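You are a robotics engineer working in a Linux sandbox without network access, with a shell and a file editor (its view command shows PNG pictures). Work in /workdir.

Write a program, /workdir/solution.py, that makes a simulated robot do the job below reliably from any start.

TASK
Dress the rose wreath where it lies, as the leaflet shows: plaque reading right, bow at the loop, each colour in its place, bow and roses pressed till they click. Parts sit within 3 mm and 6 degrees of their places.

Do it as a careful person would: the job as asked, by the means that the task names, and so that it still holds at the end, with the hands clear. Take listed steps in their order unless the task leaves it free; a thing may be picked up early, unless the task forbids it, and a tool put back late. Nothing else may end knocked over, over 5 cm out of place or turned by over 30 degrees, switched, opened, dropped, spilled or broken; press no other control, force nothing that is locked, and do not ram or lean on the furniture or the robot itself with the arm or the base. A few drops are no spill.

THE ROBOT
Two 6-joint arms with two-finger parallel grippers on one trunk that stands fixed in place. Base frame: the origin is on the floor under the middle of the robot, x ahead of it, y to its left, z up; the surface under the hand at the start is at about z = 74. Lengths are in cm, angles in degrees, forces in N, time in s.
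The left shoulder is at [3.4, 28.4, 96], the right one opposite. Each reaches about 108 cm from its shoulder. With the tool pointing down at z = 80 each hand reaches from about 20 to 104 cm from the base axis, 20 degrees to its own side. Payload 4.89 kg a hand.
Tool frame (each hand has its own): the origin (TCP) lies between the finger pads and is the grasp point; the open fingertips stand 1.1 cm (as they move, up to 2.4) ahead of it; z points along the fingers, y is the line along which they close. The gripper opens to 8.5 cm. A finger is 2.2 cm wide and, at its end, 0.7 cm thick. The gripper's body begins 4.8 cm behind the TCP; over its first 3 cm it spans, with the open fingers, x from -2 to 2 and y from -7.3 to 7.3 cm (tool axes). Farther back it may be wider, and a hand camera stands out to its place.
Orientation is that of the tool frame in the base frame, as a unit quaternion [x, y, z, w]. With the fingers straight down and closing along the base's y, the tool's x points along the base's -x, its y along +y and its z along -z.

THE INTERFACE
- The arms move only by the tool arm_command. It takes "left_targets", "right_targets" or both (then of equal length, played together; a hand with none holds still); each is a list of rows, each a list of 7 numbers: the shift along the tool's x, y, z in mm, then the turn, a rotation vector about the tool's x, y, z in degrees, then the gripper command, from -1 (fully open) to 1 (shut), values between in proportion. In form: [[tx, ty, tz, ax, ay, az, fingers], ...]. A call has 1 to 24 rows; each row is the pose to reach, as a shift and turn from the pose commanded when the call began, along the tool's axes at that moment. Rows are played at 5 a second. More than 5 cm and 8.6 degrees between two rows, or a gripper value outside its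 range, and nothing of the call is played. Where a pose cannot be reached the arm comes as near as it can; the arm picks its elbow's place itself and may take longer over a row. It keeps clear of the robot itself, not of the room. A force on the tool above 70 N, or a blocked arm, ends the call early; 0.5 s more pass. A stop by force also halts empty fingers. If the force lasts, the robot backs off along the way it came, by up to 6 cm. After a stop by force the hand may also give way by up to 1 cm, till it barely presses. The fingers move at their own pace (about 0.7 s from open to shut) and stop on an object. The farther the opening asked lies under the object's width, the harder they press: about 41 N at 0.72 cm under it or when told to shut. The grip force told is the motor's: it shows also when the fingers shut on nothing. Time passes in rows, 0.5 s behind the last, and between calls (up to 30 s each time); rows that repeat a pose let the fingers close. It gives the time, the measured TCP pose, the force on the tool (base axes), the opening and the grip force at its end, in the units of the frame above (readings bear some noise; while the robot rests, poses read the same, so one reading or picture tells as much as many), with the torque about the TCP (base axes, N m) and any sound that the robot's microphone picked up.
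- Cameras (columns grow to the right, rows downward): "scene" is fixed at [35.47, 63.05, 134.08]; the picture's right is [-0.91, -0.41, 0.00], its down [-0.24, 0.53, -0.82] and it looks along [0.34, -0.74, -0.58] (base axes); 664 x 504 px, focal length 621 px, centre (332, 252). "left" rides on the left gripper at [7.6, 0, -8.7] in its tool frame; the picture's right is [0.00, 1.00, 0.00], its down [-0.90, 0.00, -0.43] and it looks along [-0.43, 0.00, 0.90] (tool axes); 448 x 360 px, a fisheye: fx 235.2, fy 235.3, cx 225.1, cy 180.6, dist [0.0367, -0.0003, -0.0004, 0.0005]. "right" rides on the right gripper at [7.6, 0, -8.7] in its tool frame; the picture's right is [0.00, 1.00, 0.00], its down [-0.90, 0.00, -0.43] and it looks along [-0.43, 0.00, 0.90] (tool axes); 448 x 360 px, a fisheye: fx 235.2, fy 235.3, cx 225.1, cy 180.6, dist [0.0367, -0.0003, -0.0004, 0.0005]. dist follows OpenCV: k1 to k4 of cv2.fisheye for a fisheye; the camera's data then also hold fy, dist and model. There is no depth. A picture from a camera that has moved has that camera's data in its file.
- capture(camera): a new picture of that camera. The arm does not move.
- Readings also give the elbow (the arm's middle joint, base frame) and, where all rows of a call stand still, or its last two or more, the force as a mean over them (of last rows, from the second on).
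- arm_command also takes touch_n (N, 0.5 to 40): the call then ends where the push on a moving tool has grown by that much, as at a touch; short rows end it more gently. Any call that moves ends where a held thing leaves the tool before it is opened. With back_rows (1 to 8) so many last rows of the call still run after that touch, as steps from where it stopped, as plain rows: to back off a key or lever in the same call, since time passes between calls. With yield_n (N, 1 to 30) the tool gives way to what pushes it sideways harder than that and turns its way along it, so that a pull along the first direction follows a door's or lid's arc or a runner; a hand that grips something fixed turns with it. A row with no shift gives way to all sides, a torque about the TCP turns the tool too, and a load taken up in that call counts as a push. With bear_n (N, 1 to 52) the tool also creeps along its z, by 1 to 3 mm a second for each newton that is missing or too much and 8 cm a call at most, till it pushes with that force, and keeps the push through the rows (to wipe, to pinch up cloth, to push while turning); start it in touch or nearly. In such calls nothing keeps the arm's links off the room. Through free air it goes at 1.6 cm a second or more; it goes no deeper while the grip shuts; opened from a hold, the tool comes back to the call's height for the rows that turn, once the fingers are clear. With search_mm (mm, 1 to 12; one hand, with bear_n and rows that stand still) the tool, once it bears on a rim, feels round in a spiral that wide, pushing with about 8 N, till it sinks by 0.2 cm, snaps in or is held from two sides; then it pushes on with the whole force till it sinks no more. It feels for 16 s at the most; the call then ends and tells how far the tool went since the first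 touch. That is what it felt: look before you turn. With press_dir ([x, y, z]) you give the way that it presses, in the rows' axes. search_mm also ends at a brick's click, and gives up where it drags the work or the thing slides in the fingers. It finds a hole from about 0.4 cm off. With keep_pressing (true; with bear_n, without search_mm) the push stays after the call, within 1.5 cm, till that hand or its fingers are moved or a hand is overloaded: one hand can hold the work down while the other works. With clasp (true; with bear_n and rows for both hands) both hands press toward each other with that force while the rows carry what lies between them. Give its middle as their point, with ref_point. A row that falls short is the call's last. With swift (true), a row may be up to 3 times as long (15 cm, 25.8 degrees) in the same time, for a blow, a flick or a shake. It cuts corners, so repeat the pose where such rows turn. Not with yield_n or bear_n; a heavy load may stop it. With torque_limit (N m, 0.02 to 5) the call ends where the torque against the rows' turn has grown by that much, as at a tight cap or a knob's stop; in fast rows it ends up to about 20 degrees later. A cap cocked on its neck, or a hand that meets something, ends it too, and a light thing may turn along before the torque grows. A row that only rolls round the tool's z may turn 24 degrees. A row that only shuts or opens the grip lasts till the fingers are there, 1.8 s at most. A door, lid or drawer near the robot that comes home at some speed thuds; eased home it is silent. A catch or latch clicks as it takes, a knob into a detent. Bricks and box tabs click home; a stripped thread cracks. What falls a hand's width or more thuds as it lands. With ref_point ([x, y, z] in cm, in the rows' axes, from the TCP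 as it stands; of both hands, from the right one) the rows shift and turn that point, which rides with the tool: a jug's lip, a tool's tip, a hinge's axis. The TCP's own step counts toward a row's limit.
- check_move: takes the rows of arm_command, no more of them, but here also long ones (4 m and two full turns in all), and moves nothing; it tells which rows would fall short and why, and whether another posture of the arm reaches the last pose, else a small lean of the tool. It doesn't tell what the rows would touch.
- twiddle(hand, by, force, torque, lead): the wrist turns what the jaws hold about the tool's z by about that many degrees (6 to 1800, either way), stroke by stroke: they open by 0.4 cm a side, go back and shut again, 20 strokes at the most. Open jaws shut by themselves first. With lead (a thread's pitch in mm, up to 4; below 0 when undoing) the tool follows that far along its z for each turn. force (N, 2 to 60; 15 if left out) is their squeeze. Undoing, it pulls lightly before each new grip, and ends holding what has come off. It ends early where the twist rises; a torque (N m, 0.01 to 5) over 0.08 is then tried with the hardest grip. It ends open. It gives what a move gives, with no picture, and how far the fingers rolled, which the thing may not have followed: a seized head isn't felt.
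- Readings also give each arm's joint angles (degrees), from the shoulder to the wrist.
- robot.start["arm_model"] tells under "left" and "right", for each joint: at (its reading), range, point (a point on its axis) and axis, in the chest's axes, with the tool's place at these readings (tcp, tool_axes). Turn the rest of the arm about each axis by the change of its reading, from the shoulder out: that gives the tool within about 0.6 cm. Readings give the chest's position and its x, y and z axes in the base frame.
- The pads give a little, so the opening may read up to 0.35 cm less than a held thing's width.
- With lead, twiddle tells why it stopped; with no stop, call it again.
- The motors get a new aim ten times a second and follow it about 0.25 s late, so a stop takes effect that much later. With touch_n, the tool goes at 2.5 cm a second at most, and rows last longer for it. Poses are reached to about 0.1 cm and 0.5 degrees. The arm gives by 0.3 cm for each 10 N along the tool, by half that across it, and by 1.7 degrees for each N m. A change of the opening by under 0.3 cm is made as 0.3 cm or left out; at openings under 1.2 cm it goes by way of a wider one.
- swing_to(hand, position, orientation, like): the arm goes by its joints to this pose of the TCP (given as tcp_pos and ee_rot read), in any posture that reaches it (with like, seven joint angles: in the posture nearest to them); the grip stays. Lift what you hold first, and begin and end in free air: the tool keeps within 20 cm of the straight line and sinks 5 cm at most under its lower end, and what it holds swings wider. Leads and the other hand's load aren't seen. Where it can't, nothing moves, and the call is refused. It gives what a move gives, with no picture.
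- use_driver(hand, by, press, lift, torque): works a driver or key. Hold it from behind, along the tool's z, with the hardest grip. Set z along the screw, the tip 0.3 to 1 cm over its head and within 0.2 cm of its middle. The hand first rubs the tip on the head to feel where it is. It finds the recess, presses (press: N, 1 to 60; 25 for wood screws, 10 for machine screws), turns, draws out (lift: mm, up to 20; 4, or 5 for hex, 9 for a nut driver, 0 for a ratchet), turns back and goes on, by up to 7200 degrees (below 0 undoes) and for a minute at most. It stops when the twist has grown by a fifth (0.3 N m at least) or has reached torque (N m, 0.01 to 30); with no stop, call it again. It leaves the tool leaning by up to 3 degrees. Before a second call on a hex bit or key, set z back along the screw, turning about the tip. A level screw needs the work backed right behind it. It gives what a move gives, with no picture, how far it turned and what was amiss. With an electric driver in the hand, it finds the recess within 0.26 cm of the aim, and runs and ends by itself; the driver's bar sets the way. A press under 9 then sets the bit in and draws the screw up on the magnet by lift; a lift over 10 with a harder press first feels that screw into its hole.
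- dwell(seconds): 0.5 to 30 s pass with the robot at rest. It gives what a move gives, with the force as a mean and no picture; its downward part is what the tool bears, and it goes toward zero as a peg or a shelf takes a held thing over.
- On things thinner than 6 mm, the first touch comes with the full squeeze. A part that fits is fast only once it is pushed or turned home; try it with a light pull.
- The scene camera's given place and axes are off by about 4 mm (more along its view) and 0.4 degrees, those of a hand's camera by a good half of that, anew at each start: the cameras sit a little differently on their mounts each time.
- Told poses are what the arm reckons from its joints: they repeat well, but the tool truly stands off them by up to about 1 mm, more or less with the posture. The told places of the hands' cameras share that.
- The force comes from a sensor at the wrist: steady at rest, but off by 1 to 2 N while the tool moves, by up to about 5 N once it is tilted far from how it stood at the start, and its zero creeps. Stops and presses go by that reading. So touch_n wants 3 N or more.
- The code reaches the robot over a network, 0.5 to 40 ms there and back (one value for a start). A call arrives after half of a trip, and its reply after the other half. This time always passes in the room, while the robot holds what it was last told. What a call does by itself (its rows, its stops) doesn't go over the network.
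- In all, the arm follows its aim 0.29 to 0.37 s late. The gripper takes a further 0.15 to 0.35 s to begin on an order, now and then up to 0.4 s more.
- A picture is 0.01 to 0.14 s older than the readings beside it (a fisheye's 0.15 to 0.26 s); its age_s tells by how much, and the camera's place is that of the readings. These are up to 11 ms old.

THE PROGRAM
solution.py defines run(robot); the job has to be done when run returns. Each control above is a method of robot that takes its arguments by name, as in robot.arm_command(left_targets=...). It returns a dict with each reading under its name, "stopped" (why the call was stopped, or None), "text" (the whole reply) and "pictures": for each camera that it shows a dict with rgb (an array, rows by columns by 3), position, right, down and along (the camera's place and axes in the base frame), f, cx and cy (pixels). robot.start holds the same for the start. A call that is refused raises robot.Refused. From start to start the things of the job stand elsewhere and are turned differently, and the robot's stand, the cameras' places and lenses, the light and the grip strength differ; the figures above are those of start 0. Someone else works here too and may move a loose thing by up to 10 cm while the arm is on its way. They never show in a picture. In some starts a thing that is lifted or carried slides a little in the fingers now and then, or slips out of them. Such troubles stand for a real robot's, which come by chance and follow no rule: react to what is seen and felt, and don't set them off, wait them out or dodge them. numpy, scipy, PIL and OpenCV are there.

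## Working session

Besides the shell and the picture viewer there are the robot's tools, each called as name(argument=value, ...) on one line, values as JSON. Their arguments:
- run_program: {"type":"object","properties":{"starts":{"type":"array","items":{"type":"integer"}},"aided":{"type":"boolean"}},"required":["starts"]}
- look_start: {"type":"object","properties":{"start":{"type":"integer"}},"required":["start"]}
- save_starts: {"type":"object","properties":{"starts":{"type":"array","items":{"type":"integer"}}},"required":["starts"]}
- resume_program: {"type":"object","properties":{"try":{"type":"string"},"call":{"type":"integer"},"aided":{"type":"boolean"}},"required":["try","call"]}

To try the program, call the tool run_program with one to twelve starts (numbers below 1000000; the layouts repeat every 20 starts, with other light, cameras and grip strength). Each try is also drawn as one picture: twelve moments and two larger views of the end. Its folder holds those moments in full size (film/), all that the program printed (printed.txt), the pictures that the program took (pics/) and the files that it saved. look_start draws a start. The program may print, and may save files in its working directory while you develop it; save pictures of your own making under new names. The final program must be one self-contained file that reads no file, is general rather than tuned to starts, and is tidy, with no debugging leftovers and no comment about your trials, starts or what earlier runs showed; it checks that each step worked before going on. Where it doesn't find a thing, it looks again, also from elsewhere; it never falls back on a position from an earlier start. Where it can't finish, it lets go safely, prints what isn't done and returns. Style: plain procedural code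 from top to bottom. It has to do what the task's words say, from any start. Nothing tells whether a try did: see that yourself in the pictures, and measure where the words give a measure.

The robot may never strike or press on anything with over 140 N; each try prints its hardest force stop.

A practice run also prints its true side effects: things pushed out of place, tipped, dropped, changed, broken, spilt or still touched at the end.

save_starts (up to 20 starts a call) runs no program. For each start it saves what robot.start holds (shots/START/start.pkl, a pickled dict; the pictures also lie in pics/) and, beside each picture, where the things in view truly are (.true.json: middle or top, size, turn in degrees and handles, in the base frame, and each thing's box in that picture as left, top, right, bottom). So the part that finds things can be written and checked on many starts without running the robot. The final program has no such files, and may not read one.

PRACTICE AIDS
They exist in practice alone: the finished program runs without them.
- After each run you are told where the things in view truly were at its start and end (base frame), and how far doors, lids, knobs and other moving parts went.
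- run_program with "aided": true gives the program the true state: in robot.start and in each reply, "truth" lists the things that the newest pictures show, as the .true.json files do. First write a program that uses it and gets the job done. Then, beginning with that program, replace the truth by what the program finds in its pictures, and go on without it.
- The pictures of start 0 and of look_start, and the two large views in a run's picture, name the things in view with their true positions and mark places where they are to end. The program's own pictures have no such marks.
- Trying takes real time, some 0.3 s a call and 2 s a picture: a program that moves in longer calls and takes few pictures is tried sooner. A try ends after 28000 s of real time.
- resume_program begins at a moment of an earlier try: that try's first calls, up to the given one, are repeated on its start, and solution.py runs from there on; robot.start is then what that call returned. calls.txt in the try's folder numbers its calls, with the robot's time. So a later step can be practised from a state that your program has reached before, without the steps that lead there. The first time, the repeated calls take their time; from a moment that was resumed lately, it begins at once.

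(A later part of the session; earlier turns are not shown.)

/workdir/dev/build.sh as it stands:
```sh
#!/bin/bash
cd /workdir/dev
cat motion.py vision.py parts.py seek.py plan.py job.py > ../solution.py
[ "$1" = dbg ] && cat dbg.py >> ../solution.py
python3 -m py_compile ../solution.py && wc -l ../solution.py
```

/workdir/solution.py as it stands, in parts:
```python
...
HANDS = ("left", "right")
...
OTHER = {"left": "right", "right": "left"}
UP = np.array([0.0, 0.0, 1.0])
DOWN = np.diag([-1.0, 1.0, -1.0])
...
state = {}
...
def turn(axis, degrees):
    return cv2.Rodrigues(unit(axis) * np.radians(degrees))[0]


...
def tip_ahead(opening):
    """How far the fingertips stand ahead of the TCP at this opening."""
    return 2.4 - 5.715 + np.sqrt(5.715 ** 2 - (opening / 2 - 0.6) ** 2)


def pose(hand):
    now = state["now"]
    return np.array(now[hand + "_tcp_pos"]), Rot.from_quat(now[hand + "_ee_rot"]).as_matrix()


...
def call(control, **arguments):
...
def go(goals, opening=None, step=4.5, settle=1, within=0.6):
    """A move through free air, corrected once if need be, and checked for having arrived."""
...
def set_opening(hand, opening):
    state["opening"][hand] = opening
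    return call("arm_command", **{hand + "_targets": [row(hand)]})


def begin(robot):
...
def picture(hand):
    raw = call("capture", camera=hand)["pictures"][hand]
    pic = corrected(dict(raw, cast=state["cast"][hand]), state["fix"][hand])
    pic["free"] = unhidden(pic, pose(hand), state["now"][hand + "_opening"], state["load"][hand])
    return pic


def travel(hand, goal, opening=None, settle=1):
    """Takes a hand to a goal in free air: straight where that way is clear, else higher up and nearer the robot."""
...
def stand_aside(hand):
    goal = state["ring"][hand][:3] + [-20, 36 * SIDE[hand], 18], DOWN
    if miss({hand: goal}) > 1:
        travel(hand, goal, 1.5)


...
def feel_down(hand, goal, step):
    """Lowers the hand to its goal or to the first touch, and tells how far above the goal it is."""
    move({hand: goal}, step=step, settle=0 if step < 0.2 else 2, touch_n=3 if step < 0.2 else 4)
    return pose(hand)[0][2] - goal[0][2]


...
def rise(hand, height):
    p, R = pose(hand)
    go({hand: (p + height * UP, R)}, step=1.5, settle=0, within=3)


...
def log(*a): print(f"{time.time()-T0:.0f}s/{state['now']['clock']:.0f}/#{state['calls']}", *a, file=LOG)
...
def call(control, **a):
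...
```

```bash
cd /workdir/dev; grep -h -m2 'pressed 3' ../runs/011_start*/log.txt; cat > e8.py <<'E'
def run(robot):
    begin(robot)
    T = [t for t in robot.start['truth'] if 'rose' in t['name'] and t['tilt'] < 5]
    C = np.array([t for t in robot.start['truth'] if 'ring' in t['name']][0]['centre']) + [-1.4, 0, .7]
    state['ring'] = {h: np.r_[C, 0] for h in HANDS}
    T.sort(key=lambda t: -t['centre'][2])
    SEQ = dict(A=(3.9, 3.6, 3.3, 3.0), B=(3.8, 3.5, 3.2, 2.9), C=(3.7, 3.4, 3.1), D=(3.1,))
    for hand in HANDS: log('shut', set_opening(hand, 0)[hand + '_grip_force']); set_opening(hand, 4.9)
    for n, t in enumerate(T[:4]):
        c = np.array(t['centre']); hand = 'left' if c[1] > C[1] else 'right'
        stand_aside(OTHER[hand])
        p = c + (0.55 - 0.6 + tip_ahead(3.35)) * UP
        travel(hand, (p + 4.5 * UP, turn(UP, -35) @ DOWN), 4.9, settle=3)
        feel_down(hand, (p, turn(UP, -35) @ DOWN), 0.3)
        for yaw in range(-35, 36, 14):
            go({hand: (p, turn(UP, yaw) @ DOWN)}, {hand: 4.4}, settle=2)
            for name in ('ACB', 'ABC', 'ACD', 'AD')[n]:
                state['heard'] = ''; out = []
                for w in SEQ[name]:
                    r = set_opening(hand, w)
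                    if w < 3.55: out.append(f"{w:.1f}:{r[hand+'_opening']:.2f}/{r[hand+'_grip_force']:.0f}/{np.hypot(*r[hand+'_wrist_force'][:2]):.0f}")
                log('SEQ', n, c[2], yaw, name, ' '.join(out), state['heard'])
                set_opening(hand, 4.4)
        rise(hand, 5)
E
./build.sh dbg; cat e8.py >> ../solution.py
```

```text
28s/21/#11 pressed 3 z 78.56 0.0 32.5
64s/44/#23 pressed 3 z 78.51 0.0 25.9
32s/21/#11 pressed 3 z 78.66 0.0 25.6
70s/45/#23 pressed 3 z 78.61 0.0 28.7
30s/21/#11 pressed 3 z 78.62 0.0 17.1
67s/46/#23 pressed 3 z 78.59 0.0 22.1
31s/21/#11 pressed 3 z 78.60 0.0 24.4
69s/46/#23 pressed 3 z 78.66 0.0 24.4
1374 ../solution.py
```

run_program(starts=[0,1,21,41], aided=true)

```text
start 0: the program ran to its end; ended at 458 s after 320 calls; force stops 0; side effects: wreath rose3 broken; wreath rose6 broken; picture: runs/012_start0/film.png
truly, at the start (base frame, cm): welcome plaque middle [85.9, -19.5, 75.8], turned -90.0 degrees; pink wreath rose middle [66.4, -23.3, 76.2], turned -170.0 degrees; yellow wreath rose middle [61.8, 14.0, 75.4], turned 144.0 degrees; purple wreath rose middle [80.0, 20.7, 75.8], turned 163.0 degrees; pink wreath rose middle [76.4, 13.5, 76.5], turned -90.0 degrees; yellow wreath rose middle [79.6, -23.2, 75.8], turned -63.0 degrees; purple wreath rose middle [63.4, -15.7, 75.4], turned 130.0 degrees; pink wreath rose middle [64.3, 26.3, 76.2], turned 50.0 degrees; yellow wreath rose middle [79.7, -16.6, 76.2], turned 127.0 degrees; card bow middle [84.9, 16.5, 76.2], turned -90.0 degrees; wreath ring middle [77.3, -1.5, 75.5], turned -90.0 degrees; wreath project board middle [78.9, -1.5, 75.0], turned -90.0 degrees
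truly, at the end (base frame, cm): welcome plaque middle [85.9, -19.5, 75.8], turned -90.0 degrees; pink wreath rose middle [66.4, -23.3, 76.2], turned -172.0 degrees; yellow wreath rose middle [61.8, 14.0, 75.4], turned 144.0 degrees; purple wreath rose middle [80.0, 20.7, 75.8], turned 163.0 degrees; pink wreath rose middle [76.4, 13.5, 76.5], turned -88.0 degrees; yellow wreath rose middle [79.6, -23.2, 75.8], turned -63.0 degrees; purple wreath rose middle [63.4, -15.7, 75.4], turned 130.0 degrees; pink wreath rose middle [64.3, 26.3, 76.2], turned 52.0 degrees; yellow wreath rose middle [79.7, -16.6, 76.2], turned 128.0 degrees; card bow middle [84.9, 16.5, 76.2], turned -90.0 degrees; wreath ring middle [77.3, -1.5, 75.5], turned -90.0 degrees; wreath project board middle [78.9, -1.5, 75.0], turned -90.0 degrees; wreath leaflet middle [106.1, -7.2, 87.3], turned -89.0 degrees

start 1: the program ran to its end; ended at 440 s after 318 calls; force stops 0; side effects: none; picture: runs/012_start1/film.png
truly, at the start (base frame, cm): welcome plaque middle [83.4, -21.0, 75.5], turned -19.0 degrees; pink wreath rose middle [65.3, -30.3, 75.8], turned 106.0 degrees; yellow wreath rose middle [64.4, 8.5, 76.5], turned -90.0 degrees; purple wreath rose middle [71.4, 14.5, 76.5], turned -90.0 degrees; pink wreath rose middle [71.4, 8.5, 76.5], turned -90.0 degrees; yellow wreath rose middle [71.4, -27.5, 76.5], turned -90.0 degrees; purple wreath rose middle [57.6, -23.8, 75.4], turned -153.0 degrees; pink wreath rose middle [62.3, 22.4, 76.2], turned 97.0 degrees; yellow wreath rose middle [71.4, -21.5, 76.5], turned -90.0 degrees; card bow middle [77.9, 14.5, 75.9], turned -52.0 degrees; wreath ring middle [72.3, -6.5, 75.5], turned -90.0 degrees; wreath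 project board middle [73.9, -6.5, 75.0], turned -90.0 degrees
truly, at the end (base frame, cm): welcome plaque middle [83.4, -21.0, 75.5], turned -19.0 degrees; pink wreath rose middle [65.3, -30.3, 75.8], turned 106.0 degrees; yellow wreath rose middle [64.4, 8.6, 76.5], turned -89.0 degrees; purple wreath rose middle [71.3, 14.6, 76.5], turned -89.0 degrees; pink wreath rose middle [71.4, 8.6, 76.5], turned -89.0 degrees; yellow wreath rose middle [71.4, -27.5, 76.5], turned -88.0 degrees; purple wreath rose middle [57.6, -23.8, 75.4], turned -153.0 degrees; pink wreath rose middle [62.3, 22.4, 76.2], turned 97.0 degrees; yellow wreath rose middle [71.4, -21.5, 76.5], turned -90.0 degrees; card bow middle [77.9, 14.5, 75.9], turned -52.0 degrees; wreath ring middle [72.3, -6.5, 75.5], turned -90.0 degrees; wreath project board middle [73.9, -6.5, 75.0], turned -90.0 degrees; wreath leaflet middle [100.9, -8.9, 87.3], turned -90.0 degrees

start 21: the program ran to its end; ended at 476 s after 318 calls; force stops 0; side effects: none; picture: runs/012_start21/film.png
truly, at the start (base frame, cm): welcome plaque middle [83.4, -21.0, 75.5], turned -19.0 degrees; pink wreath rose middle [65.3, -30.3, 75.8], turned 106.0 degrees; yellow wreath rose middle [64.4, 8.5, 76.5], turned -90.0 degrees; purple wreath rose middle [71.4, 14.5, 76.5], turned -90.0 degrees; pink wreath rose middle [71.4, 8.5, 76.5], turned -90.0 degrees; yellow wreath rose middle [71.4, -27.5, 76.5], turned -90.0 degrees; purple wreath rose middle [57.6, -23.8, 75.4], turned -153.0 degrees; pink wreath rose middle [62.3, 22.4, 76.2], turned 97.0 degrees; yellow wreath rose middle [71.4, -21.5, 76.5], turned -90.0 degrees; card bow middle [77.9, 14.5, 75.9], turned -52.0 degrees; wreath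 ring middle [72.3, -6.5, 75.5], turned -90.0 degrees; wreath project board middle [73.9, -6.5, 75.0], turned -90.0 degrees
truly, at the end (base frame, cm): welcome plaque middle [83.4, -21.0, 75.5], turned -19.0 degrees; pink wreath rose middle [65.3, -30.3, 75.8], turned 106.0 degrees; yellow wreath rose middle [64.4, 8.4, 76.5], turned -92.0 degrees; purple wreath rose middle [71.4, 14.5, 76.5], turned -90.0 degrees; pink wreath rose middle [71.4, 8.4, 76.5], turned -89.0 degrees; yellow wreath rose middle [71.4, -27.6, 76.5], turned -90.0 degrees; purple wreath rose middle [57.6, -23.8, 75.4], turned -153.0 degrees; pink wreath rose middle [62.3, 22.4, 76.2], turned 97.0 degrees; yellow wreath rose middle [71.4, -21.5, 76.5], turned -90.0 degrees; card bow middle [77.9, 14.5, 75.9], turned -52.0 degrees; wreath ring middle [72.3, -6.5, 75.5], turned -90.0 degrees; wreath project board middle [73.9, -6.5, 75.0], turned -90.0 degrees; wreath leaflet middle [100.9, -9.0, 87.3], turned -90.0 degrees

start 41: the program ran to its end; ended at 477 s after 318 calls; force stops 0; side effects: none; picture: runs/012_start41/film.png
truly, at the start (base frame, cm): welcome plaque middle [83.4, -21.0, 75.5], turned -19.0 degrees; pink wreath rose middle [65.3, -30.3, 75.8], turned 106.0 degrees; yellow wreath rose middle [64.4, 8.5, 76.5], turned -90.0 degrees; purple wreath rose middle [71.4, 14.5, 76.5], turned -90.0 degrees; pink wreath rose middle [71.4, 8.5, 76.5], turned -90.0 degrees; yellow wreath rose middle [71.4, -27.5, 76.5], turned -90.0 degrees; purple wreath rose middle [57.6, -23.8, 75.4], turned -153.0 degrees; pink wreath rose middle [62.3, 22.4, 76.2], turned 97.0 degrees; yellow wreath rose middle [71.4, -21.5, 76.5], turned -90.0 degrees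; card bow middle [77.9, 14.5, 75.9], turned -52.0 degrees; wreath ring middle [72.3, -6.5, 75.5], turned -90.0 degrees; wreath project board middle [73.9, -6.5, 75.0], turned -90.0 degrees
truly, at the end (base frame, cm): welcome plaque middle [83.4, -21.0, 75.5], turned -19.0 degrees; pink wreath rose middle [65.3, -30.3, 75.8], turned 106.0 degrees; yellow wreath rose middle [64.4, 8.5, 76.5], turned -90.0 degrees; purple wreath rose middle [71.4, 14.5, 76.5], turned -90.0 degrees; pink wreath rose middle [71.5, 8.5, 76.5], turned -91.0 degrees; yellow wreath rose middle [71.4, -27.4, 76.5], turned -92.0 degrees; purple wreath rose middle [57.6, -23.8, 75.4], turned -153.0 degrees; pink wreath rose middle [62.3, 22.4, 76.2], turned 97.0 degrees; yellow wreath rose middle [71.4, -21.5, 76.5], turned -90.0 degrees; card bow middle [77.9, 14.5, 75.9], turned -52.0 degrees; wreath ring middle [72.3, -6.5, 75.5], turned -90.0 degrees; wreath project board middle [73.9, -6.5, 75.0], turned -90.0 degrees; wreath leaflet middle [100.9, -9.0, 87.3], turned -90.0 degrees
```

```bash
cd /workdir/runs; grep -h shut 012_start*/log.txt | awk '{printf "%s ",$3}'; echo; for s in 0 1 21 41; do echo == $s; grep -e SEQ -e STOPPED 012_start$s/log.txt | python3 -c "
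import sys,collections
d=collections.OrderedDict()
for l in sys.stdin:
    w=l.split()
    if w[1]!='SEQ': print(l[:90]); continue
    v=[x.split(':')[1].rsplit('/',1)[0] for x in w[6:] if ':' in x][-2:]
    d.setdefault((w[2],w[5]),[]).append('>'.join(v)+('CRACK' if 'crack' in l else ''))
for k,v in d.items():
    if $s==0 or k[0] in '13': print(*k,' '.join(v))
"; done
```

```text
33.2 25.0 28.4 21.9 19.0 17.9 25.6 26.2 
== 0
44s/35/#21 STOPPED stopped in row 1 (left hand): the held thing left the tool; the command
466s/361/#252 STOPPED stopped in row 1 (left hand): the held thing left the tool; the comm
573s/445/#310 STOPPED stopped in row 1 (right hand): the held thing left the tool; the com
0 A 3.37/1>3.31/11 3.31/0>3.01/0 3.31/0>3.04/0 3.28/0>3.08/2 3.28/0>3.17/4 3.31/0>3.24/5
0 C 3.37/0>3.31/6 3.40/0>3.11/0 3.44/0>3.11/0 3.44/0>3.11/0 3.37/0>3.17/2 3.44/0>2.95/28
0 B 3.53/0>3.47/2CRACK 3.20/0>2.92/1 3.24/0>3.04/2 3.24/0>3.01/31 3.24/0>3.17/7 3.24/0>2.81/0
1 A 3.31/0>3.24/6 3.37/2>3.31/11 3.31/0>3.24/8 3.37/2>3.31/11 3.31/0>3.28/5 3.37/1>3.31/10
1 B 3.24/2>3.20/12 3.37/4>3.31/15 3.28/0>3.24/14 3.37/4>3.31/16 3.28/2>3.24/12 3.37/4>3.28/16
1 C 3.40/0>3.24/3 3.37/1>3.31/6 3.40/0>3.28/4 3.37/0>3.31/7 3.40/0>3.28/4 3.37/0>3.31/7
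2 A 3.37/1>3.31/10 3.31/0>3.28/8 3.31/0>3.17/4 3.37/0>3.11/2 3.31/0>3.24/5 3.31/0>3.08/1
2 C 3.40/0>3.31/6 3.44/0>3.04/29 3.40/0>3.17/2 3.40/0>3.11/1 3.44/0>3.96/0CRACK 3.44/0>3.17/0
2 D 3.31/5 3.11/0 3.17/1 3.11/0 3.11/1 3.17/0
3 A 3.31/0>3.28/6 3.37/2>3.31/11 3.31/0>3.20/10 3.37/0>3.31/11 3.31/0>3.24/8 3.28/0>3.17/5
3 D 3.24/5 3.37/6 3.24/2 3.31/6 3.08/0 3.20/2
== 1
1 A 3.35/2>3.32/7 3.32/0>3.27/6 3.27/0>3.24/4 3.27/0>3.24/6 3.27/0>3.24/6 3.32/1>3.27/6
1 B 3.35/2>3.32/11 3.32/2>3.27/10 3.24/0>3.21/9 3.24/0>3.21/9 3.27/0>3.24/9 3.32/2>3.27/10
1 C 3.35/0>3.32/5 3.43/0>3.27/18 3.40/0>3.24/3 3.40/0>3.24/3 3.40/0>3.24/3 3.43/0>3.24/31
3 A 3.35/1>3.32/8 3.32/0>3.27/9 3.32/0>3.27/9 3.35/1>3.32/9 3.32/0>3.27/6 3.35/1>3.32/9
3 D 3.32/5 3.32/4 3.32/5 3.32/5 3.27/4 3.32/6
== 21
177s/120/#80 STOPPED stopped in row 1 (left hand): the held thing left the tool; the comma
1 A 3.36/1>3.33/6 3.33/1>3.33/5 3.36/0>3.33/6 3.36/0>3.33/7 3.36/0>3.27/5 3.36/0>3.33/6
1 B 3.36/2>3.33/7 3.33/2>3.27/7 3.33/2>3.33/7 3.36/2>3.33/8 3.33/2>3.27/8 3.36/2>3.33/7
1 C 3.39/0>3.36/3 3.39/0>3.33/3 3.39/0>3.33/4 3.39/0>3.33/3 3.36/0>3.33/3 3.39/0>3.33/3
3 A 3.36/1>3.33/6 3.33/1>3.33/5 3.36/0>3.33/6 3.36/0>3.33/6 3.36/0>3.33/4 3.36/0>3.33/7
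3 D 3.33/3 3.33/3 3.33/4 3.33/3 3.33/2 3.33/3
== 41
43s/34/#20 STOPPED stopped in row 1 (left hand): the held thing left the tool; the command
66s/50/#31 STOPPED stopped in row 1 (left hand): the held thing left the tool; the command
1 A 3.34/0>3.31/8 3.34/0>3.27/5 3.34/0>3.31/9 3.34/0>3.31/8 3.31/0>3.27/8 3.34/0>3.31/8
1 B 3.34/3>3.31/9 3.31/2>3.27/9 3.31/2>3.31/10 3.31/2>3.27/10 3.31/2>3.27/10 3.34/2>3.31/10
1 C 3.38/0>3.31/5 3.34/0>3.31/4 3.38/0>3.31/5 3.34/0>3.31/5 3.34/0>3.31/5 3.38/0>3.31/5
3 A 3.34/0>3.31/8 3.34/0>3.27/7 3.34/1>3.31/8 3.34/0>3.31/6 3.34/0>3.27/7 3.34/1>3.31/8
3 D 3.31/4 3.27/4 3.31/4 3.31/4 3.31/5 3.31/4
```

```bash
cd /workdir/runs; for s in 0 21 41; do grep -A2 STOPPED 012_start$s/log.txt | grep -v heard | grep -v '^--' | cut -c1-120 | sed 's/stopped in row 1.*//' ; done; echo; python3 - <<'E'
import re
for s in (0,1):
    c=[l.split() for l in open(f'/workdir/runs/012_start{s}/calls.txt')]; t={int(x[0]):float(x[1]) for x in c}
    for l in open(f'/workdir/runs/012_start{s}/log.txt'):
        if 'SEQ' in l and (re.search(r'/(18|28|29|31)/',l) or 'crack' in l or '2.81' in l or l.split()[2:4]==['3','76.2'] and '-35' in l):
            n=int(re.search(r'#(\d+)',l)[1]); print(l.strip()[:120], [round(t[i]-t[i-1],1) for i in range(n-3,n+2)])
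E
```

```text
44s/35/#21 STOPPED 
44s/35/#21 SEQ 0 76.5 -35 B 3.5:3.53/0/0 3.2:3.53/0/0 2.9:3.47/2/0 crack
52s/43/#27 SEQ 0 76.5 -21 A 3.3:3.31/0/1 3.0:3.01/0/1 
466s/361/#252 STOPPED 
466s/361/#252 SEQ 2 76.2 21 C 3.4:3.44/0/1 3.1:3.96/0/0 crack
470s/364/#254 SEQ 2 76.2 21 D 3.1:3.11/1/0 
573s/445/#310 STOPPED 
573s/445/#310 SEQ 3 76.2 21 D 3.1:3.08/0/1 
583s/453/#316 SEQ 3 76.2 35 A 3.3:3.28/0/0 3.0:3.17/5/0 
177s/120/#80 STOPPED 
179s/122/#81 SEQ 0 76.5 21 B 3.5:3.57/0/1 3.2:3.33/2/1 2.9:3.33/8/1 
192s/130/#87 SEQ 0 76.5 35 A 3.3:3.36/1/0 3.0:3.33/5/0 
43s/34/#20 STOPPED 
45s/36/#21 SEQ 0 76.5 -35 B 3.5:3.57/0/1 3.2:3.23/0/0 2.9:3.19/8/0 
56s/44/#27 SEQ 0 76.5 -21 A 3.3:3.31/0/1 3.0:3.23/4/0 
66s/50/#31 STOPPED 
66s/50/#31 SEQ 0 76.5 -21 C 3.4:3.46/0/0 3.1:3.53/1/0 
75s/58/#36 SEQ 0 76.5 -21 B 3.5:3.57/0/0 3.2:3.23/0/0 2.9:3.15/4/0 

30s/28/#16 SEQ 0 76.5 -35 C 3.4:3.37/0/0 3.1:3.31/6/0 [1.3, 1.0, 1.5, 1.6, 1.2]
44s/35/#21 SEQ 0 76.5 -35 B 3.5:3.53/0/0 3.2:3.53/0/0 2.9:3.47/2/0 crack [1.3, 1.5, 1.5, 1.8, 1.3]
113s/99/#66 SEQ 0 76.5 7 B 3.5:3.53/0/1 3.2:3.24/0/0 2.9:3.01/31/0 [1.3, 1.5, 1.5, 1.5, 1.1]
158s/134/#91 SEQ 0 76.5 35 C 3.4:3.44/0/0 3.1:2.95/28/1 [1.2, 1.3, 1.5, 1.5, 0.9]
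166s/140/#96 SEQ 0 76.5 35 B 3.5:3.56/0/1 3.2:3.24/0/1 2.9:2.81/0/0 [1.2, 1.5, 1.6, 1.5, 0.8]
403s/311/#216 SEQ 2 76.2 -21 C 3.4:3.44/0/0 3.1:3.04/29/0 [1.2, 1.3, 1.5, 1.5, 0.9]
466s/361/#252 SEQ 2 76.2 21 C 3.4:3.44/0/1 3.1:3.96/0/0 crack [1.3, 1.2, 1.5, 1.8, 1.6]
508s/399/#276 SEQ 3 76.2 -35 A 3.3:3.31/0/0 3.0:3.28/6/1 [1.2, 1.6, 1.4, 1.6, 1.0]
512s/401/#278 SEQ 3 76.2 -35 D 3.1:3.24/5/0 [1.4, 1.6, 1.0, 1.3, 1.2]
256s/182/#129 SEQ 1 76.5 -21 C 3.4:3.43/0/0 3.1:3.27/18/0 [1.2, 1.2, 1.5, 1.4, 1.1]
375s/262/#189 SEQ 1 76.5 35 C 3.4:3.43/0/1 3.1:3.24/31/1 [1.3, 1.2, 1.4, 1.5, 1.2]
```

```bash
cd /workdir/dev; cat > e8.py <<'E'
def run(robot):
    begin(robot)
    T = [t for t in robot.start['truth'] if 'rose' in t['name'] and t['tilt'] < 5]
    C = np.array([t for t in robot.start['truth'] if 'ring' in t['name']][0]['centre']) + [-1.4, 0, .7]
    state['ring'] = {h: np.r_[C, 0] for h in HANDS}
    T.sort(key=lambda t: -t['centre'][2])
    SEQ = dict(A=(3.9, 3.6, 3.3, 3.0), C=(3.7, 3.4, 3.1), G=(3.3, 2.95), D=(3.0,), K=(3.5, 3.1))
    for n, t in enumerate(T[:4]):
        c = np.array(t['centre']); hand = 'left' if c[1] > C[1] else 'right'
        stand_aside(OTHER[hand])
        p = c + (0.55 - 0.6 + tip_ahead(3.35)) * UP
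        travel(hand, (p + 4.5 * UP, turn(UP, -35) @ DOWN), 4.9, settle=3)
        feel_down(hand, (p, turn(UP, -35) @ DOWN), 0.3)
        for yaw in range(-35, 36, 14):
            go({hand: (p, turn(UP, yaw) @ DOWN)}, {hand: 4.4}, settle=2)
            for name in ('CC', 'GGG', 'DDD', 'KK')[n]:
                state['heard'] = ''; out = []
                for w in SEQ[name]:
                    t0 = state['now']['clock']; r = set_opening(hand, w)
                    if w < 3.55:
                        out.append(f"{w:.2f}({r['clock']-t0:.1f}):{r[hand+'_opening']:.2f}/{r[hand+'_grip_force']:.0f}" + ('STOP' if r['stopped'] else ''))
                        if w < 3.2 or (name == 'C' and yaw > 0):
                            for _ in range(2):
                                r = call('dwell', seconds=0.5); out.append(f"{r[hand+'_opening']:.2f}/{r[hand+'_grip_force']:.0f}")
                log('SEQ', n, c[2], yaw, name, ' '.join(out), state['heard'])
                set_opening(hand, 4.4)
        rise(hand, 5)
E
./build.sh dbg; cat e8.py >> ../solution.py
```

```text
1374 ../solution.py
```

run_program(starts=[0,7], aided=true)

```text
start 0: the program ran to its end; ended at 445 s after 346 calls; force stops 0; side effects: none; picture: runs/013_start0/film.png
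truly, at the start (base frame, cm): welcome plaque middle [85.9, -19.5, 75.8], turned -90.0 degrees; pink wreath rose middle [66.4, -23.3, 76.2], turned -170.0 degrees; yellow wreath rose middle [61.8, 14.0, 75.4], turned 144.0 degrees; purple wreath rose middle [80.0, 20.7, 75.8], turned 163.0 degrees; pink wreath rose middle [76.4, 13.5, 76.5], turned -90.0 degrees; yellow wreath rose middle [79.6, -23.2, 75.8], turned -63.0 degrees; purple wreath rose middle [63.4, -15.7, 75.4], turned 130.0 degrees; pink wreath rose middle [64.3, 26.3, 76.2], turned 50.0 degrees; yellow wreath rose middle [79.7, -16.6, 76.2], turned 127.0 degrees; card bow middle [84.9, 16.5, 76.2], turned -90.0 degrees; wreath ring middle [77.3, -1.5, 75.5], turned -90.0 degrees; wreath project board middle [78.9, -1.5, 75.0], turned -90.0 degrees
truly, at the end (base frame, cm): welcome plaque middle [85.9, -19.5, 75.8], turned -90.0 degrees; pink wreath rose middle [66.2, -23.1, 75.8], turned -163.0 degrees; yellow wreath rose middle [61.8, 14.0, 75.4], turned 144.0 degrees; purple wreath rose middle [80.0, 20.7, 75.8], turned 163.0 degrees; pink wreath rose middle [76.4, 13.5, 76.5], turned -91.0 degrees; yellow wreath rose middle [79.6, -23.2, 75.8], turned -63.0 degrees; purple wreath rose middle [63.4, -15.7, 75.4], turned 130.0 degrees; pink wreath rose middle [64.2, 26.4, 76.2], turned 49.0 degrees; yellow wreath rose middle [79.7, -16.6, 76.2], turned 128.0 degrees; card bow middle [84.9, 16.5, 76.2], turned -90.0 degrees; wreath ring middle [77.3, -1.5, 75.5], turned -90.0 degrees; wreath project board middle [78.9, -1.5, 75.0], turned -90.0 degrees; wreath leaflet middle [106.1, -7.2, 87.3], turned -89.0 degrees

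start 7: the program ran to its end; ended at 432 s after 344 calls; force stops 0; side effects: none; picture: runs/013_start7/film.png
truly, at the start (base frame, cm): welcome plaque middle [82.6, -4.3, 75.5], turned -101.0 degrees; pink wreath rose middle [56.5, -16.2, 76.2], turned 149.0 degrees; yellow wreath rose middle [52.4, 23.3, 75.4], turned 120.0 degrees; purple wreath rose middle [66.4, 29.5, 76.5], turned -90.0 degrees; pink wreath rose middle [66.4, 23.5, 76.5], turned -90.0 degrees; yellow wreath rose middle [66.4, -12.5, 76.5], turned -90.0 degrees; purple wreath rose middle [54.3, -6.9, 76.2], turned -116.0 degrees; pink wreath rose middle [58.6, 36.5, 76.2], turned -131.0 degrees; yellow wreath rose middle [73.0, -6.9, 76.2], turned 103.0 degrees; card bow middle [79.0, 25.8, 76.4], turned -56.0 degrees; wreath ring middle [67.3, 8.5, 75.5], turned -90.0 degrees; wreath project board middle [68.9, 8.5, 75.0], turned -90.0 degrees
truly, at the end (base frame, cm): welcome plaque middle [82.6, -4.3, 75.5], turned -101.0 degrees; pink wreath rose middle [56.6, -16.2, 76.2], turned 151.0 degrees; yellow wreath rose middle [52.4, 23.3, 75.4], turned 120.0 degrees; purple wreath rose middle [66.4, 29.5, 76.5], turned -89.0 degrees; pink wreath rose middle [66.4, 23.5, 76.5], turned -88.0 degrees; yellow wreath rose middle [66.4, -12.4, 76.5], turned -88.0 degrees; purple wreath rose middle [54.3, -6.9, 76.2], turned -116.0 degrees; pink wreath rose middle [58.6, 36.5, 76.2], turned -131.0 degrees; yellow wreath rose middle [73.0, -6.9, 76.2], turned 103.0 degrees; card bow middle [79.0, 25.8, 76.4], turned -56.0 degrees; wreath ring middle [67.3, 8.5, 75.5], turned -90.0 degrees; wreath project board middle [68.9, 8.5, 75.0], turned -90.0 degrees
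```

```bash
cd /workdir/runs; for s in 0 7; do echo == $s; grep SEQ 013_start$s/log.txt | cut -d' ' -f3,5- | awk '{ if ($3=="C" || $0 ~ /STOP|crack|\/[23][0-9]|\/1[7-9]/ || NR%6==0) print }'; done
```

```text
== 0
0 -35 C 3.40(1.5):3.44/0 3.10(1.5):3.31/7 3.31/7 3.31/7 
0 -35 C 3.40(1.5):3.40/0 3.10(1.5):3.31/7 3.31/7 3.31/7 
0 -21 C 3.40(1.5):3.40/0 3.10(1.5):3.28/4 3.28/5 3.28/4 
0 -21 C 3.40(1.5):3.40/0 3.10(1.5):3.28/4 3.28/4 3.28/4 
0 -7 C 3.40(1.5):3.40/0 3.10(1.5):3.31/5 3.31/5 3.31/5 
0 -7 C 3.40(1.5):3.44/0 3.10(1.5):3.31/4 3.31/4 3.31/4 
0 7 C 3.40(1.5):3.44/0 3.44/0 3.44/0 3.10(1.5):3.28/15 3.40/0 3.11/0 
0 7 C 3.40(1.6):3.40/0 3.40/0 3.40/0 3.10(1.5):3.11/0 3.11/0 3.11/0 
0 21 C 3.40(1.5):3.40/0 3.40/0 3.40/0 3.10(1.5):3.11/0 3.11/0 3.11/0 
0 21 C 3.40(1.5):3.40/0 3.40/0 3.40/0 3.10(1.6):3.11/0 3.11/0 3.11/0 
0 35 C 3.40(1.6):3.40/0 3.40/0 3.40/0 3.10(1.5):3.17/0 3.17/0 3.17/0 
0 35 C 3.40(1.5):3.44/0 3.44/0 3.44/0 3.10(1.5):3.17/0 3.17/0 3.17/0 
1 -21 G 3.30(1.6):3.28/0 2.95(1.5):3.01/0 3.01/0 3.01/0 
1 7 G 3.30(1.5):3.28/0 2.95(1.5):3.01/0 3.01/0 3.01/0 
1 35 G 3.30(1.2):3.28/0 2.95(1.5):3.01/0 3.01/0 3.01/0 
2 -21 D 3.00(1.3):3.20/10 3.20/9 3.20/10 
2 7 D 3.00(2.2):3.20/8 3.20/8 3.20/8 
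2 35 D 3.00(1.3):3.24/6 3.24/6 3.24/5 
3 -7 K 3.50(1.1):3.56/0 3.10(1.7):4.12/0STOP 3.11/0 3.11/0 
3 -7 K 3.50(1.3):3.53/0 3.10(1.2):3.11/0 3.11/0 3.11/0 
3 35 K 3.50(1.0):3.53/0 3.10(2.0):3.11/2STOP 3.17/0 3.17/0 
3 35 K 3.50(1.2):3.56/0 3.10(1.1):3.17/0 3.17/0 3.17/1 
== 7
0 -35 C 3.40(1.5):3.43/0 3.10(1.6):3.32/4 3.32/5 3.32/4 
0 -35 C 3.40(1.5):3.43/0 3.10(1.6):3.32/4 3.32/4 3.32/4 
0 -21 C 3.40(1.5):3.43/0 3.10(1.6):3.32/4 3.32/4 3.32/3 
0 -21 C 3.40(1.6):3.43/0 3.10(1.5):3.32/4 3.32/4 3.32/4 
0 -7 C 3.40(1.6):3.43/0 3.10(1.5):3.32/4 3.32/5 3.32/5 
0 -7 C 3.40(1.5):3.43/0 3.10(1.5):3.32/4 3.32/4 3.32/5 
0 7 C 3.40(1.5):3.43/0 3.43/0 3.43/0 3.10(1.6):3.32/5 3.32/4 3.32/4 
0 7 C 3.40(1.5):3.43/0 3.43/0 3.43/0 3.10(1.5):3.32/5 3.32/5 3.32/4 
0 21 C 3.40(1.5):3.43/0 3.43/0 3.43/0 3.10(1.6):3.32/4 3.32/4 3.32/4 
0 21 C 3.40(1.6):3.40/0 3.40/0 3.40/0 3.10(1.5):3.28/4 3.28/4 3.28/4 
0 35 C 3.40(1.6):3.40/0 3.40/0 3.40/0 3.10(1.5):3.32/6 3.32/6 3.32/5 
0 35 C 3.40(1.5):3.43/0 3.43/0 3.43/0 3.10(1.6):3.32/4 3.32/5 3.32/4 
1 -21 G 3.30(1.2):3.32/2 2.95(1.1):3.28/12 3.28/12 3.28/12 
1 7 G 3.30(1.3):3.37/2 2.95(1.3):3.28/11 3.28/12 3.28/11 
1 35 G 3.30(1.1):3.37/1 2.95(1.0):3.32/11 3.32/11 3.32/11 
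2 -21 D 3.00(1.3):3.28/8 3.28/9 3.28/9 
2 7 D 3.00(1.3):3.32/8 3.32/8 3.32/8 
2 35 D 3.00(1.3):3.32/8 3.32/8 3.32/8 
3 -7 K 3.50(1.2):3.52/0 3.10(1.1):3.32/4 3.32/4 3.32/5 
3 35 K 3.50(1.2):3.52/0 3.10(1.3):3.32/5 3.32/5 3.32/5 
```

```bash
cd /workdir/runs; for s in 0 1 13; do echo == $s; grep -e took -e crack -e STOPPED -e 'plan.*w3.4' 009_start$s/log.txt | cut -c1-100 | head -40; done; grep -n -A12 'def take' ../dev/old/job.py | grep -n -e set_opening -e opening; grep SEQ 013_start0/log.txt | cut -d' ' -f3,5- | grep -e ' G ' -e ' K ' | awk 'NR<4 || NR>18'
```

```text
== 0
80s/56/#32 took 3.53 19.5 cmd 3.15
266s/134/#78 STOPPED stopped in row 4 (right hand): the held thing left the tool; the commanded pose
311s/165/#96 took 3.53 19.3 cmd 3.15
329s/175/#101 STOPPED stopped in row 16 (right hand): the held thing left the tool; the commanded po
405s/222/#131 took 5.2 18.9 cmd 4.9
503s/282/#161 plan 4 direct c0.0 w3.4 lean 0+0 bite 0.60 shift 0.0
514s/292/#165 took 3.31 10.1 cmd 3.05
598s/343/#191 plan 2 direct c0.0 w3.4 lean 0+0 bite 0.60 shift 0.0
609s/353/#195 took 3.31 6.7 cmd 3.05
681s/403/#221 plan 3 direct c0.0 w3.4 lean 0+0 bite 0.60 shift 0.0
692s/414/#225 took 3.28 5.0 cmd 3.05
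767s/466/#252 plan 5 direct c0.0 w3.4 lean 0+0 bite 0.60 shift 0.0
775s/477/#256 took 3.28 7.0 cmd 3.05
846s/534/#286 plan 7 direct c0.0 w3.4 lean 0+0 bite 0.60 shift 0.0
855s/545/#290 took 3.28 8.9 cmd 3.05
869s/556/#295 STOPPED stopped in row 12 (left hand): the held thing left the tool; the commanded pos
898s/577/#309 plan 6 direct c1.3 w3.4 lean 28+25 bite 0.60 shift 0.0
909s/587/#313 took 3.28 6.2 cmd 3.05
972s/624/#332 plan 6 direct c1.3 w3.4 lean 27+25 bite 0.60 shift 0.0
987s/638/#337 heard crack
987s/638/#337 STOPPED stopped in row 1 (right hand): the held thing left the tool; the commanded pos
1022s/661/#353 plan 6 direct c1.1 w3.4 lean 27+20 bite 0.60 shift 0.0
1067s/697/#374 plan 6 direct c1.1 w3.4 lean 29+20 bite 0.60 shift 0.0
1116s/732/#395 plan 6 direct c1.1 w3.4 lean 28+20 bite 0.60 shift 0.0
1165s/768/#416 plan 6 direct c1.1 w3.4 lean 29+20 bite 0.60 shift 0.0
1212s/804/#437 plan 6 direct c1.1 w3.4 lean 24+25 bite 0.60 shift 0.0
1260s/839/#458 plan 6 direct c1.2 w3.4 lean 25+25 bite 0.60 shift 0.0
1293s/865/#472 plan 8 direct c0.0 w3.4 lean 0+0 bite 0.60 shift 0.0
1304s/875/#476 took 3.24 5.8 cmd 3.05
1365s/915/#495 plan 8 direct c1.8 w3.4 lean 29+20 bite 0.45 shift -0.0
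1375s/923/#499 took 3.31 8.3 cmd 3.05
1434s/959/#518 plan 8 direct c1.1 w3.4 lean 29+20 bite 0.60 shift 0.0
1448s/972/#522 heard crack
1448s/972/#522 STOPPED stopped in row 1 (right hand): the held thing left the tool; the commanded po
1449s/973/#523 took 3.01 5.5 cmd 2.75
1507s/1014/#543 plan 8 direct c1.0 w3.4 lean 26+20 bite 0.60 shift 0.0
1519s/1028/#549 took 2.95 6.2 cmd 2.75
1574s/1070/#569 plan 8 direct c1.2 w3.4 lean 26+25 bite 0.60 shift 0.0
1587s/1082/#574 took 3.04 11.4 cmd 2.75
1648s/1124/#594 plan 8 direct c1.2 w3.4 lean 25+25 bite 0.60 shift 0.0
== 1
79s/53/#31 took 3.56 17.1 cmd 3.15
209s/126/#66 took 1.27 20.3 cmd 0.85
323s/187/#97 plan 4 direct c0.0 w3.4 lean 0+0 bite 0.60 shift 0.0
336s/197/#101 took 3.32 7.5 cmd 3.05
428s/244/#126 plan 2 direct c1.3 w3.4 lean 32+20 bite 0.60 shift 0.0
438s/253/#130 took 3.24 4.6 cmd 3.05
503s/289/#149 plan 3 direct c1.1 w3.4 lean 29+20 bite 0.60 shift 0.0
518s/302/#154 took 3.24 4.8 cmd 3.05
585s/344/#174 plan 3 direct c1.4 w3.4 lean 30+25 bite 0.60 shift 0.0
601s/358/#179 took 3.24 4.8 cmd 3.05
662s/399/#199 plan 3 direct c1.2 w3.4 lean 27+25 bite 0.60 shift 0.0
674s/411/#204 took 3.24 4.9 cmd 3.05
727s/452/#224 plan 3 direct c1.3 w3.4 lean 29+25 bite 0.60 shift 0.0
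738s/465/#229 took 3.24 5.1 cmd 3.05
787s/506/#249 plan 3 direct c1.3 w3.4 lean 28+25 bite 0.60 shift 0.0
796s/519/#254 took 3.24 5.0 cmd 3.05
846s/560/#274 plan 3 direct c1.2 w3.4 lean 26+25 bite 0.60 shift 0.0
856s/573/#278 took 3.24 5.7 cmd 3.05
920s/614/#298 plan 3 direct c1.4 w3.4 lean 29+25 bite 0.60 shift 0.0
934s/627/#303 took 3.24 4.4 cmd 3.05
1002s/668/#323 plan 3 direct c1.3 w3.4 lean 28+25 bite 0.60 shift 0.0
1018s/682/#329 took 3.24 14.2 cmd 2.75
1084s/723/#349 plan 5 direct c0.1 w3.4 lean 0+0 bite 0.60 shift 0.0
1094s/732/#353 took 3.24 4.9 cmd 3.05
1183s/780/#380 plan 7 direct c0.0 w3.4 lean 0+0 bite 0.60 shift 0.0
1194s/791/#384 took 3.32 5.9 cmd 3.05
1284s/843/#411 plan 6 direct c0.0 w3.4 lean 0+0 bite 0.60 shift 0.0
1297s/853/#415 took 3.32 6.1 cmd 3.05
1379s/899/#440 plan 8 direct c0.0 w3.4 lean 0+0 bite 0.60 shift 0.0
1390s/910/#444 took 3.32 6.3 cmd 3.05
1452s/950/#463 plan 8 direct c0.0 w3.4 lean 0+0 bite 0.60 shift 0.0
1462s/960/#467 took 3.32 6.1 cmd 3.05
1517s/1002/#486 plan 8 direct c0.0 w3.4 lean 0+0 bite 0.60 shift 0.0
1526s/1011/#490 took 3.32 6.7 cmd 3.05
1581s/1052/#509 plan 8 direct c0.0 w3.4 lean 0+0 bite 0.60 shift 0.0
1592s/1064/#513 took 3.32 6.3 cmd 3.05
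1649s/1104/#532 plan 8 direct c0.0 w3.4 lean 0+0 bite 0.60 shift 0.0
1658s/1114/#536 took 3.27 5.7 cmd 3.05
1715s/1156/#555 plan 8 direct c0.0 w3.4 lean 0+0 bite 0.60 shift 0.0
1725s/1166/#559 took 3.27 6.0 cmd 3.05
== 13
81s/57/#32 took 3.56 18.3 cmd 3.15
212s/130/#67 took 5.21 17.8 cmd 4.9
325s/191/#97 plan 4 direct c0.0 w3.4 lean 0+0 bite 0.60 shift 0.0
338s/200/#101 took 3.33 9.6 cmd 3.05
426s/248/#127 plan 3 direct c0.0 w3.4 lean 0+0 bite 0.60 shift 0.0
437s/259/#131 took 3.33 7.6 cmd 3.05
530s/310/#157 plan 2 direct c0.0 w3.4 lean 0+0 bite 0.60 shift 0.0
542s/321/#161 took 3.33 7.4 cmd 3.05
620s/368/#185 plan 7 direct c0.0 w3.4 lean 0+0 bite 0.60 shift 0.0
632s/378/#189 took 3.27 6.6 cmd 3.05
704s/424/#214 plan 6 direct c0.0 w3.4 lean 0+0 bite 0.60 shift 0.0
715s/436/#218 took 3.23 4.9 cmd 3.05
795s/495/#249 plan 5 direct c0.0 w3.4 lean 0+0 bite 0.60 shift 0.0
802s/505/#253 took 3.33 7.1 cmd 3.05
867s/558/#279 plan 8 direct c0.3 w3.4 lean 0+0 bite 0.60 shift 0.0
879s/571/#283 STOPPED stopped in row 1 (left hand): the held thing left the tool; the commanded pose
881s/572/#284 took 3.0 10.4 cmd 2.75
970s/621/#310 plan 9 direct c0.3 w3.4 lean 0+0 bite 0.60 shift 0.0
982s/631/#314 took 3.33 7.4 cmd 3.05
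13:189-    set_opening(hand, grip["width"] - grip["squeeze"])
1 -35 G 3.30(1.2):3.28/0 2.95(1.5):3.20/8 3.20/8 3.20/8 
1 -35 G 3.30(1.3):3.31/0 2.95(1.5):3.20/8 3.20/8 3.20/8 
1 -35 G 3.30(1.3):3.31/0 2.95(1.5):3.20/8 3.20/8 3.20/8 
3 -35 K 3.50(1.3):3.47/0 3.10(1.5):3.28/4 3.28/5 3.28/5 
3 -35 K 3.50(1.2):3.47/0 3.10(1.5):3.28/4 3.28/4 3.28/4 
3 -21 K 3.50(1.2):3.47/0 3.10(1.5):3.31/6 3.31/6 3.31/6 
3 -21 K 3.50(1.3):3.53/0 3.10(1.9):3.37/5 3.37/5 3.37/6 
3 -7 K 3.50(1.1):3.56/0 3.10(1.7):4.12/0STOP 3.11/0 3.11/0 
3 -7 K 3.50(1.3):3.53/0 3.10(1.2):3.11/0 3.11/0 3.11/0 
3 7 K 3.50(1.0):3.53/0 3.10(1.1):3.20/2 3.20/1 3.20/1 
3 7 K 3.50(1.2):3.47/0 3.10(1.5):3.20/3 3.20/2 3.20/3 
3 21 K 3.50(1.2):3.53/0 3.10(1.3):3.11/1 3.11/0 3.11/0 
3 21 K 3.50(1.3):3.53/0 3.10(1.3):3.11/0 3.11/0 3.11/0 
3 35 K 3.50(1.0):3.53/0 3.10(2.0):3.11/2STOP 3.17/0 3.17/0 
3 35 K 3.50(1.2):3.56/0 3.10(1.1):3.17/0 3.17/0 3.17/1 
```

```bash
cd /workdir/dev
cat > e8.py <<'E'
def run(robot):
    begin(robot)
    T = [t for t in robot.start['truth'] if 'rose' in t['name'] and t['tilt'] < 5]
    C = np.array([t for t in robot.start['truth'] if 'ring' in t['name']][0]['centre']) + [-1.4, 0, .7]
    state['ring'] = {h: np.r_[C, 0] for h in HANDS}
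    T.sort(key=lambda t: -t['centre'][2])
    for n, t in enumerate(T[:2]):
        c = np.array(t['centre']); hand = 'left' if c[1] > C[1] else 'right'
        stand_aside(OTHER[hand])
        R = turn(UP, 20 * n) @ DOWN
        travel(hand, (c + 7 * UP, R), 4.2, settle=3)
        for h in (1.7, 1.55, 1.4, 1.25, 1.1, 0.95, 0.8, 0.6, 0.3):
            p = c + (-0.4 + h + tip_ahead(2.8)) * UP
            go({hand: (p, R)}, {hand: 4.2}, settle=3, step=1)
            state['heard'] = ''; out = []; w = 3.9
            while w > 0.8:
                w -= 0.3; r = set_opening(hand, w)
                if r[hand+'_grip_force'] > 1.5 or r['stopped'] or r[hand+'_opening'] > w + .1:
                    out.append(f"{w:.1f}:{r[hand+'_opening']:.2f}/{r[hand+'_grip_force']:.0f}/{r[hand+'_wrist_force'][2]:.1f}" + ('STOP' if r['stopped'] else ''))
                if r[hand+'_grip_force'] > 9: break
            log('SEQ', n, h, f"{pose(hand)[0][2]-p[2]:.2f}", ' '.join(out), state['heard'])
            if h in (1.4, 1.1): picture(hand)
            set_opening(hand, 4.2)
        rise(hand, 5)
E
./build.sh dbg; cat e8.py >> ../solution.py
```

```text
1374 ../solution.py
```

run_program(starts=[1,7], aided=true)

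```text
start 1: the program ran to its end; ended at 222 s after 164 calls; force stops 0; side effects: none; picture: runs/014_start1/film.png
truly, at the start (base frame, cm): welcome plaque middle [83.4, -21.0, 75.5], turned -19.0 degrees; pink wreath rose middle [65.3, -30.3, 75.8], turned 106.0 degrees; yellow wreath rose middle [64.4, 8.5, 76.5], turned -90.0 degrees; purple wreath rose middle [71.4, 14.5, 76.5], turned -90.0 degrees; pink wreath rose middle [71.4, 8.5, 76.5], turned -90.0 degrees; yellow wreath rose middle [71.4, -27.5, 76.5], turned -90.0 degrees; purple wreath rose middle [57.6, -23.8, 75.4], turned -153.0 degrees; pink wreath rose middle [62.3, 22.4, 76.2], turned 97.0 degrees; yellow wreath rose middle [71.4, -21.5, 76.5], turned -90.0 degrees; card bow middle [77.9, 14.5, 75.9], turned -52.0 degrees; wreath ring middle [72.3, -6.5, 75.5], turned -90.0 degrees; wreath project board middle [73.9, -6.5, 75.0], turned -90.0 degrees
truly, at the end (base frame, cm): pink wreath rose middle [65.3, -30.3, 75.8], turned 106.0 degrees; yellow wreath rose middle [64.5, 8.6, 76.5], turned -95.0 degrees; purple wreath rose middle [71.4, 14.6, 76.5], turned -85.0 degrees; pink wreath rose middle [71.4, 8.5, 76.5], turned -90.0 degrees; purple wreath rose middle [57.6, -23.8, 75.4], turned -153.0 degrees; pink wreath rose middle [62.3, 22.4, 76.2], turned 97.0 degrees; yellow wreath rose middle [71.4, -21.5, 76.5], turned -90.0 degrees; card bow middle [77.9, 14.5, 75.9], turned -52.0 degrees; wreath ring middle [72.3, -6.5, 75.5], turned -90.0 degrees; wreath project board middle [73.9, -6.5, 75.0], turned -90.0 degrees; wreath leaflet middle [100.9, -8.9, 87.3], turned -90.0 degrees

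start 7: the program ran to its end; ended at 261 s after 179 calls; force stops 0; side effects: none; picture: runs/014_start7/film.png
truly, at the start (base frame, cm): welcome plaque middle [82.6, -4.3, 75.5], turned -101.0 degrees; pink wreath rose middle [56.5, -16.2, 76.2], turned 149.0 degrees; yellow wreath rose middle [52.4, 23.3, 75.4], turned 120.0 degrees; purple wreath rose middle [66.4, 29.5, 76.5], turned -90.0 degrees; pink wreath rose middle [66.4, 23.5, 76.5], turned -90.0 degrees; yellow wreath rose middle [66.4, -12.5, 76.5], turned -90.0 degrees; purple wreath rose middle [54.3, -6.9, 76.2], turned -116.0 degrees; pink wreath rose middle [58.6, 36.5, 76.2], turned -131.0 degrees; yellow wreath rose middle [73.0, -6.9, 76.2], turned 103.0 degrees; card bow middle [79.0, 25.8, 76.4], turned -56.0 degrees; wreath ring middle [67.3, 8.5, 75.5], turned -90.0 degrees; wreath project board middle [68.9, 8.5, 75.0], turned -90.0 degrees
truly, at the end (base frame, cm): welcome plaque middle [82.6, -4.3, 75.5], turned -101.0 degrees; pink wreath rose middle [56.5, -16.2, 76.2], turned 149.0 degrees; yellow wreath rose middle [52.4, 23.3, 75.4], turned 120.0 degrees; purple wreath rose middle [66.5, 29.5, 76.5], turned -90.0 degrees; pink wreath rose middle [66.5, 23.5, 76.5], turned -85.0 degrees; yellow wreath rose middle [66.4, -12.5, 76.5], turned -90.0 degrees; purple wreath rose middle [54.3, -6.9, 76.2], turned -116.0 degrees; pink wreath rose middle [58.6, 36.5, 76.2], turned -131.0 degrees; yellow wreath rose middle [73.0, -6.9, 76.2], turned 103.0 degrees; card bow middle [79.0, 25.8, 76.4], turned -56.0 degrees; wreath ring middle [67.4, 8.5, 75.5], turned -90.0 degrees; wreath project board middle [68.9, 8.5, 75.0], turned -90.0 degrees; wreath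 leaflet middle [96.4, 8.5, 87.3], turned -90.0 degrees
```

```bash
cd /workdir/runs; for s in 1 7; do echo == $s; grep SEQ 014_start$s/log.txt | cut -d' ' -f3-; done
```

```text
== 1
0 1.7 0.19  
0 1.55 0.36 2.4:2.43/3/5.3 2.1:2.27/4/6.3 1.8:1.97/7/10.1 1.5:1.73/9/11.2 0.9:0.84/2/11.5 0.6:1.00/2/7.3STOP 
0 1.4 0.51 2.1:2.19/2/4.4 1.8:1.92/4/7.3 1.5:1.73/6/9.0 1.2:1.16/0/2.3STOP 
0 1.25 0.65 2.7:2.81/3/4.9 2.4:2.57/4/7.6 2.1:2.35/7/9.0 1.8:1.84/0/1.7STOP 
0 1.1 0.32 3.0:3.16/4/3.1 2.7:3.00/8/5.1 2.4:2.83/15/7.5 
0 0.95 -0.42 3.0:3.32/10/0.5 
0 0.8 0.04 3.3:3.35/2/0.2 3.0:3.32/10/0.3 
0 0.6 0.03 3.0:3.32/9/0.9 
0 0.3 -0.05 3.0:3.32/9/0.3 
1 1.7 0.20  
1 1.55 0.36 2.1:2.16/4/5.4 1.8:1.97/6/8.4 1.5:1.65/6/9.7 1.2:1.24/2/10.5 0.9:0.89/0/2.6STOP 
1 1.4 0.50 2.1:2.16/2/5.0 1.8:1.92/5/7.1 1.5:1.67/6/9.0 1.2:1.16/0/2.4STOP 
1 1.25 0.20 2.7:2.89/6/5.3 2.4:2.75/13/6.6 
1 1.1 -0.24 3.0:3.24/6/1.1 2.7:3.21/18/3.4 
1 0.95 -0.00 3.0:3.24/6/1.1 2.7:3.21/18/0.7 
1 0.8 -0.02 3.0:3.24/5/0.8 2.7:3.21/16/0.5 
1 0.6 0.01 3.0:3.24/6/1.2 2.7:3.21/15/0.9 
1 0.3 0.06 3.0:3.24/6/0.8 2.7:3.21/15/0.7 
== 7
0 1.7 0.11  
0 1.55 0.25  
0 1.4 0.25 2.7:2.75/2/4.8 2.4:2.48/4/7.4 2.1:2.24/7/9.7 1.8:2.07/9/10.9 1.5:1.80/10/13.2 
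0 1.25 0.58 2.1:2.19/3/7.1 1.8:1.96/6/8.6 1.5:1.77/8/10.4 1.2:1.16/0/1.7STOP 
0 1.1 0.56 2.7:2.81/2/4.8 2.1:2.36/8/8.5 1.8:2.01/6/10.8 1.5:1.77/11/14.0 
0 0.95 0.01 3.0:3.32/12/0.1 
0 0.8 -0.04 3.0:3.32/12/0.3 
0 0.6 0.09 3.0:3.32/12/0.7 
0 0.3 0.02 3.0:3.32/7/0.8 2.7:3.28/21/0.9 
1 1.7 0.11  
1 1.55 0.29 1.8:1.89/2/2.9 1.2:1.16/0/1.7STOP 
1 1.4 0.42 2.4:2.52/0/-0.1 1.8:1.84/2/6.1 1.5:1.68/6/7.8 1.2:1.12/0/2.9STOP 
1 1.25 0.59 2.4:2.48/2/4.2 2.1:2.16/2/5.8 1.8:2.01/7/6.6 1.5:1.63/6/10.4 0.9:0.83/0/2.5STOP 
1 1.1 0.51 2.7:2.75/2/5.3 2.4:2.45/2/6.9 2.1:2.31/7/8.2 1.8:1.96/6/9.8 1.5:1.84/12/12.3 
1 0.95 0.34 3.0:3.13/4/3.4 2.7:2.87/6/6.8 2.4:2.81/17/7.7 
1 0.8 -0.45 3.0:3.25/6/1.6 2.7:3.20/18/1.5 
1 0.6 0.04 3.0:3.25/8/1.2 2.7:3.20/19/0.9 
1 0.3 0.04 3.0:3.25/7/1.1 2.7:3.20/18/1.1 
```

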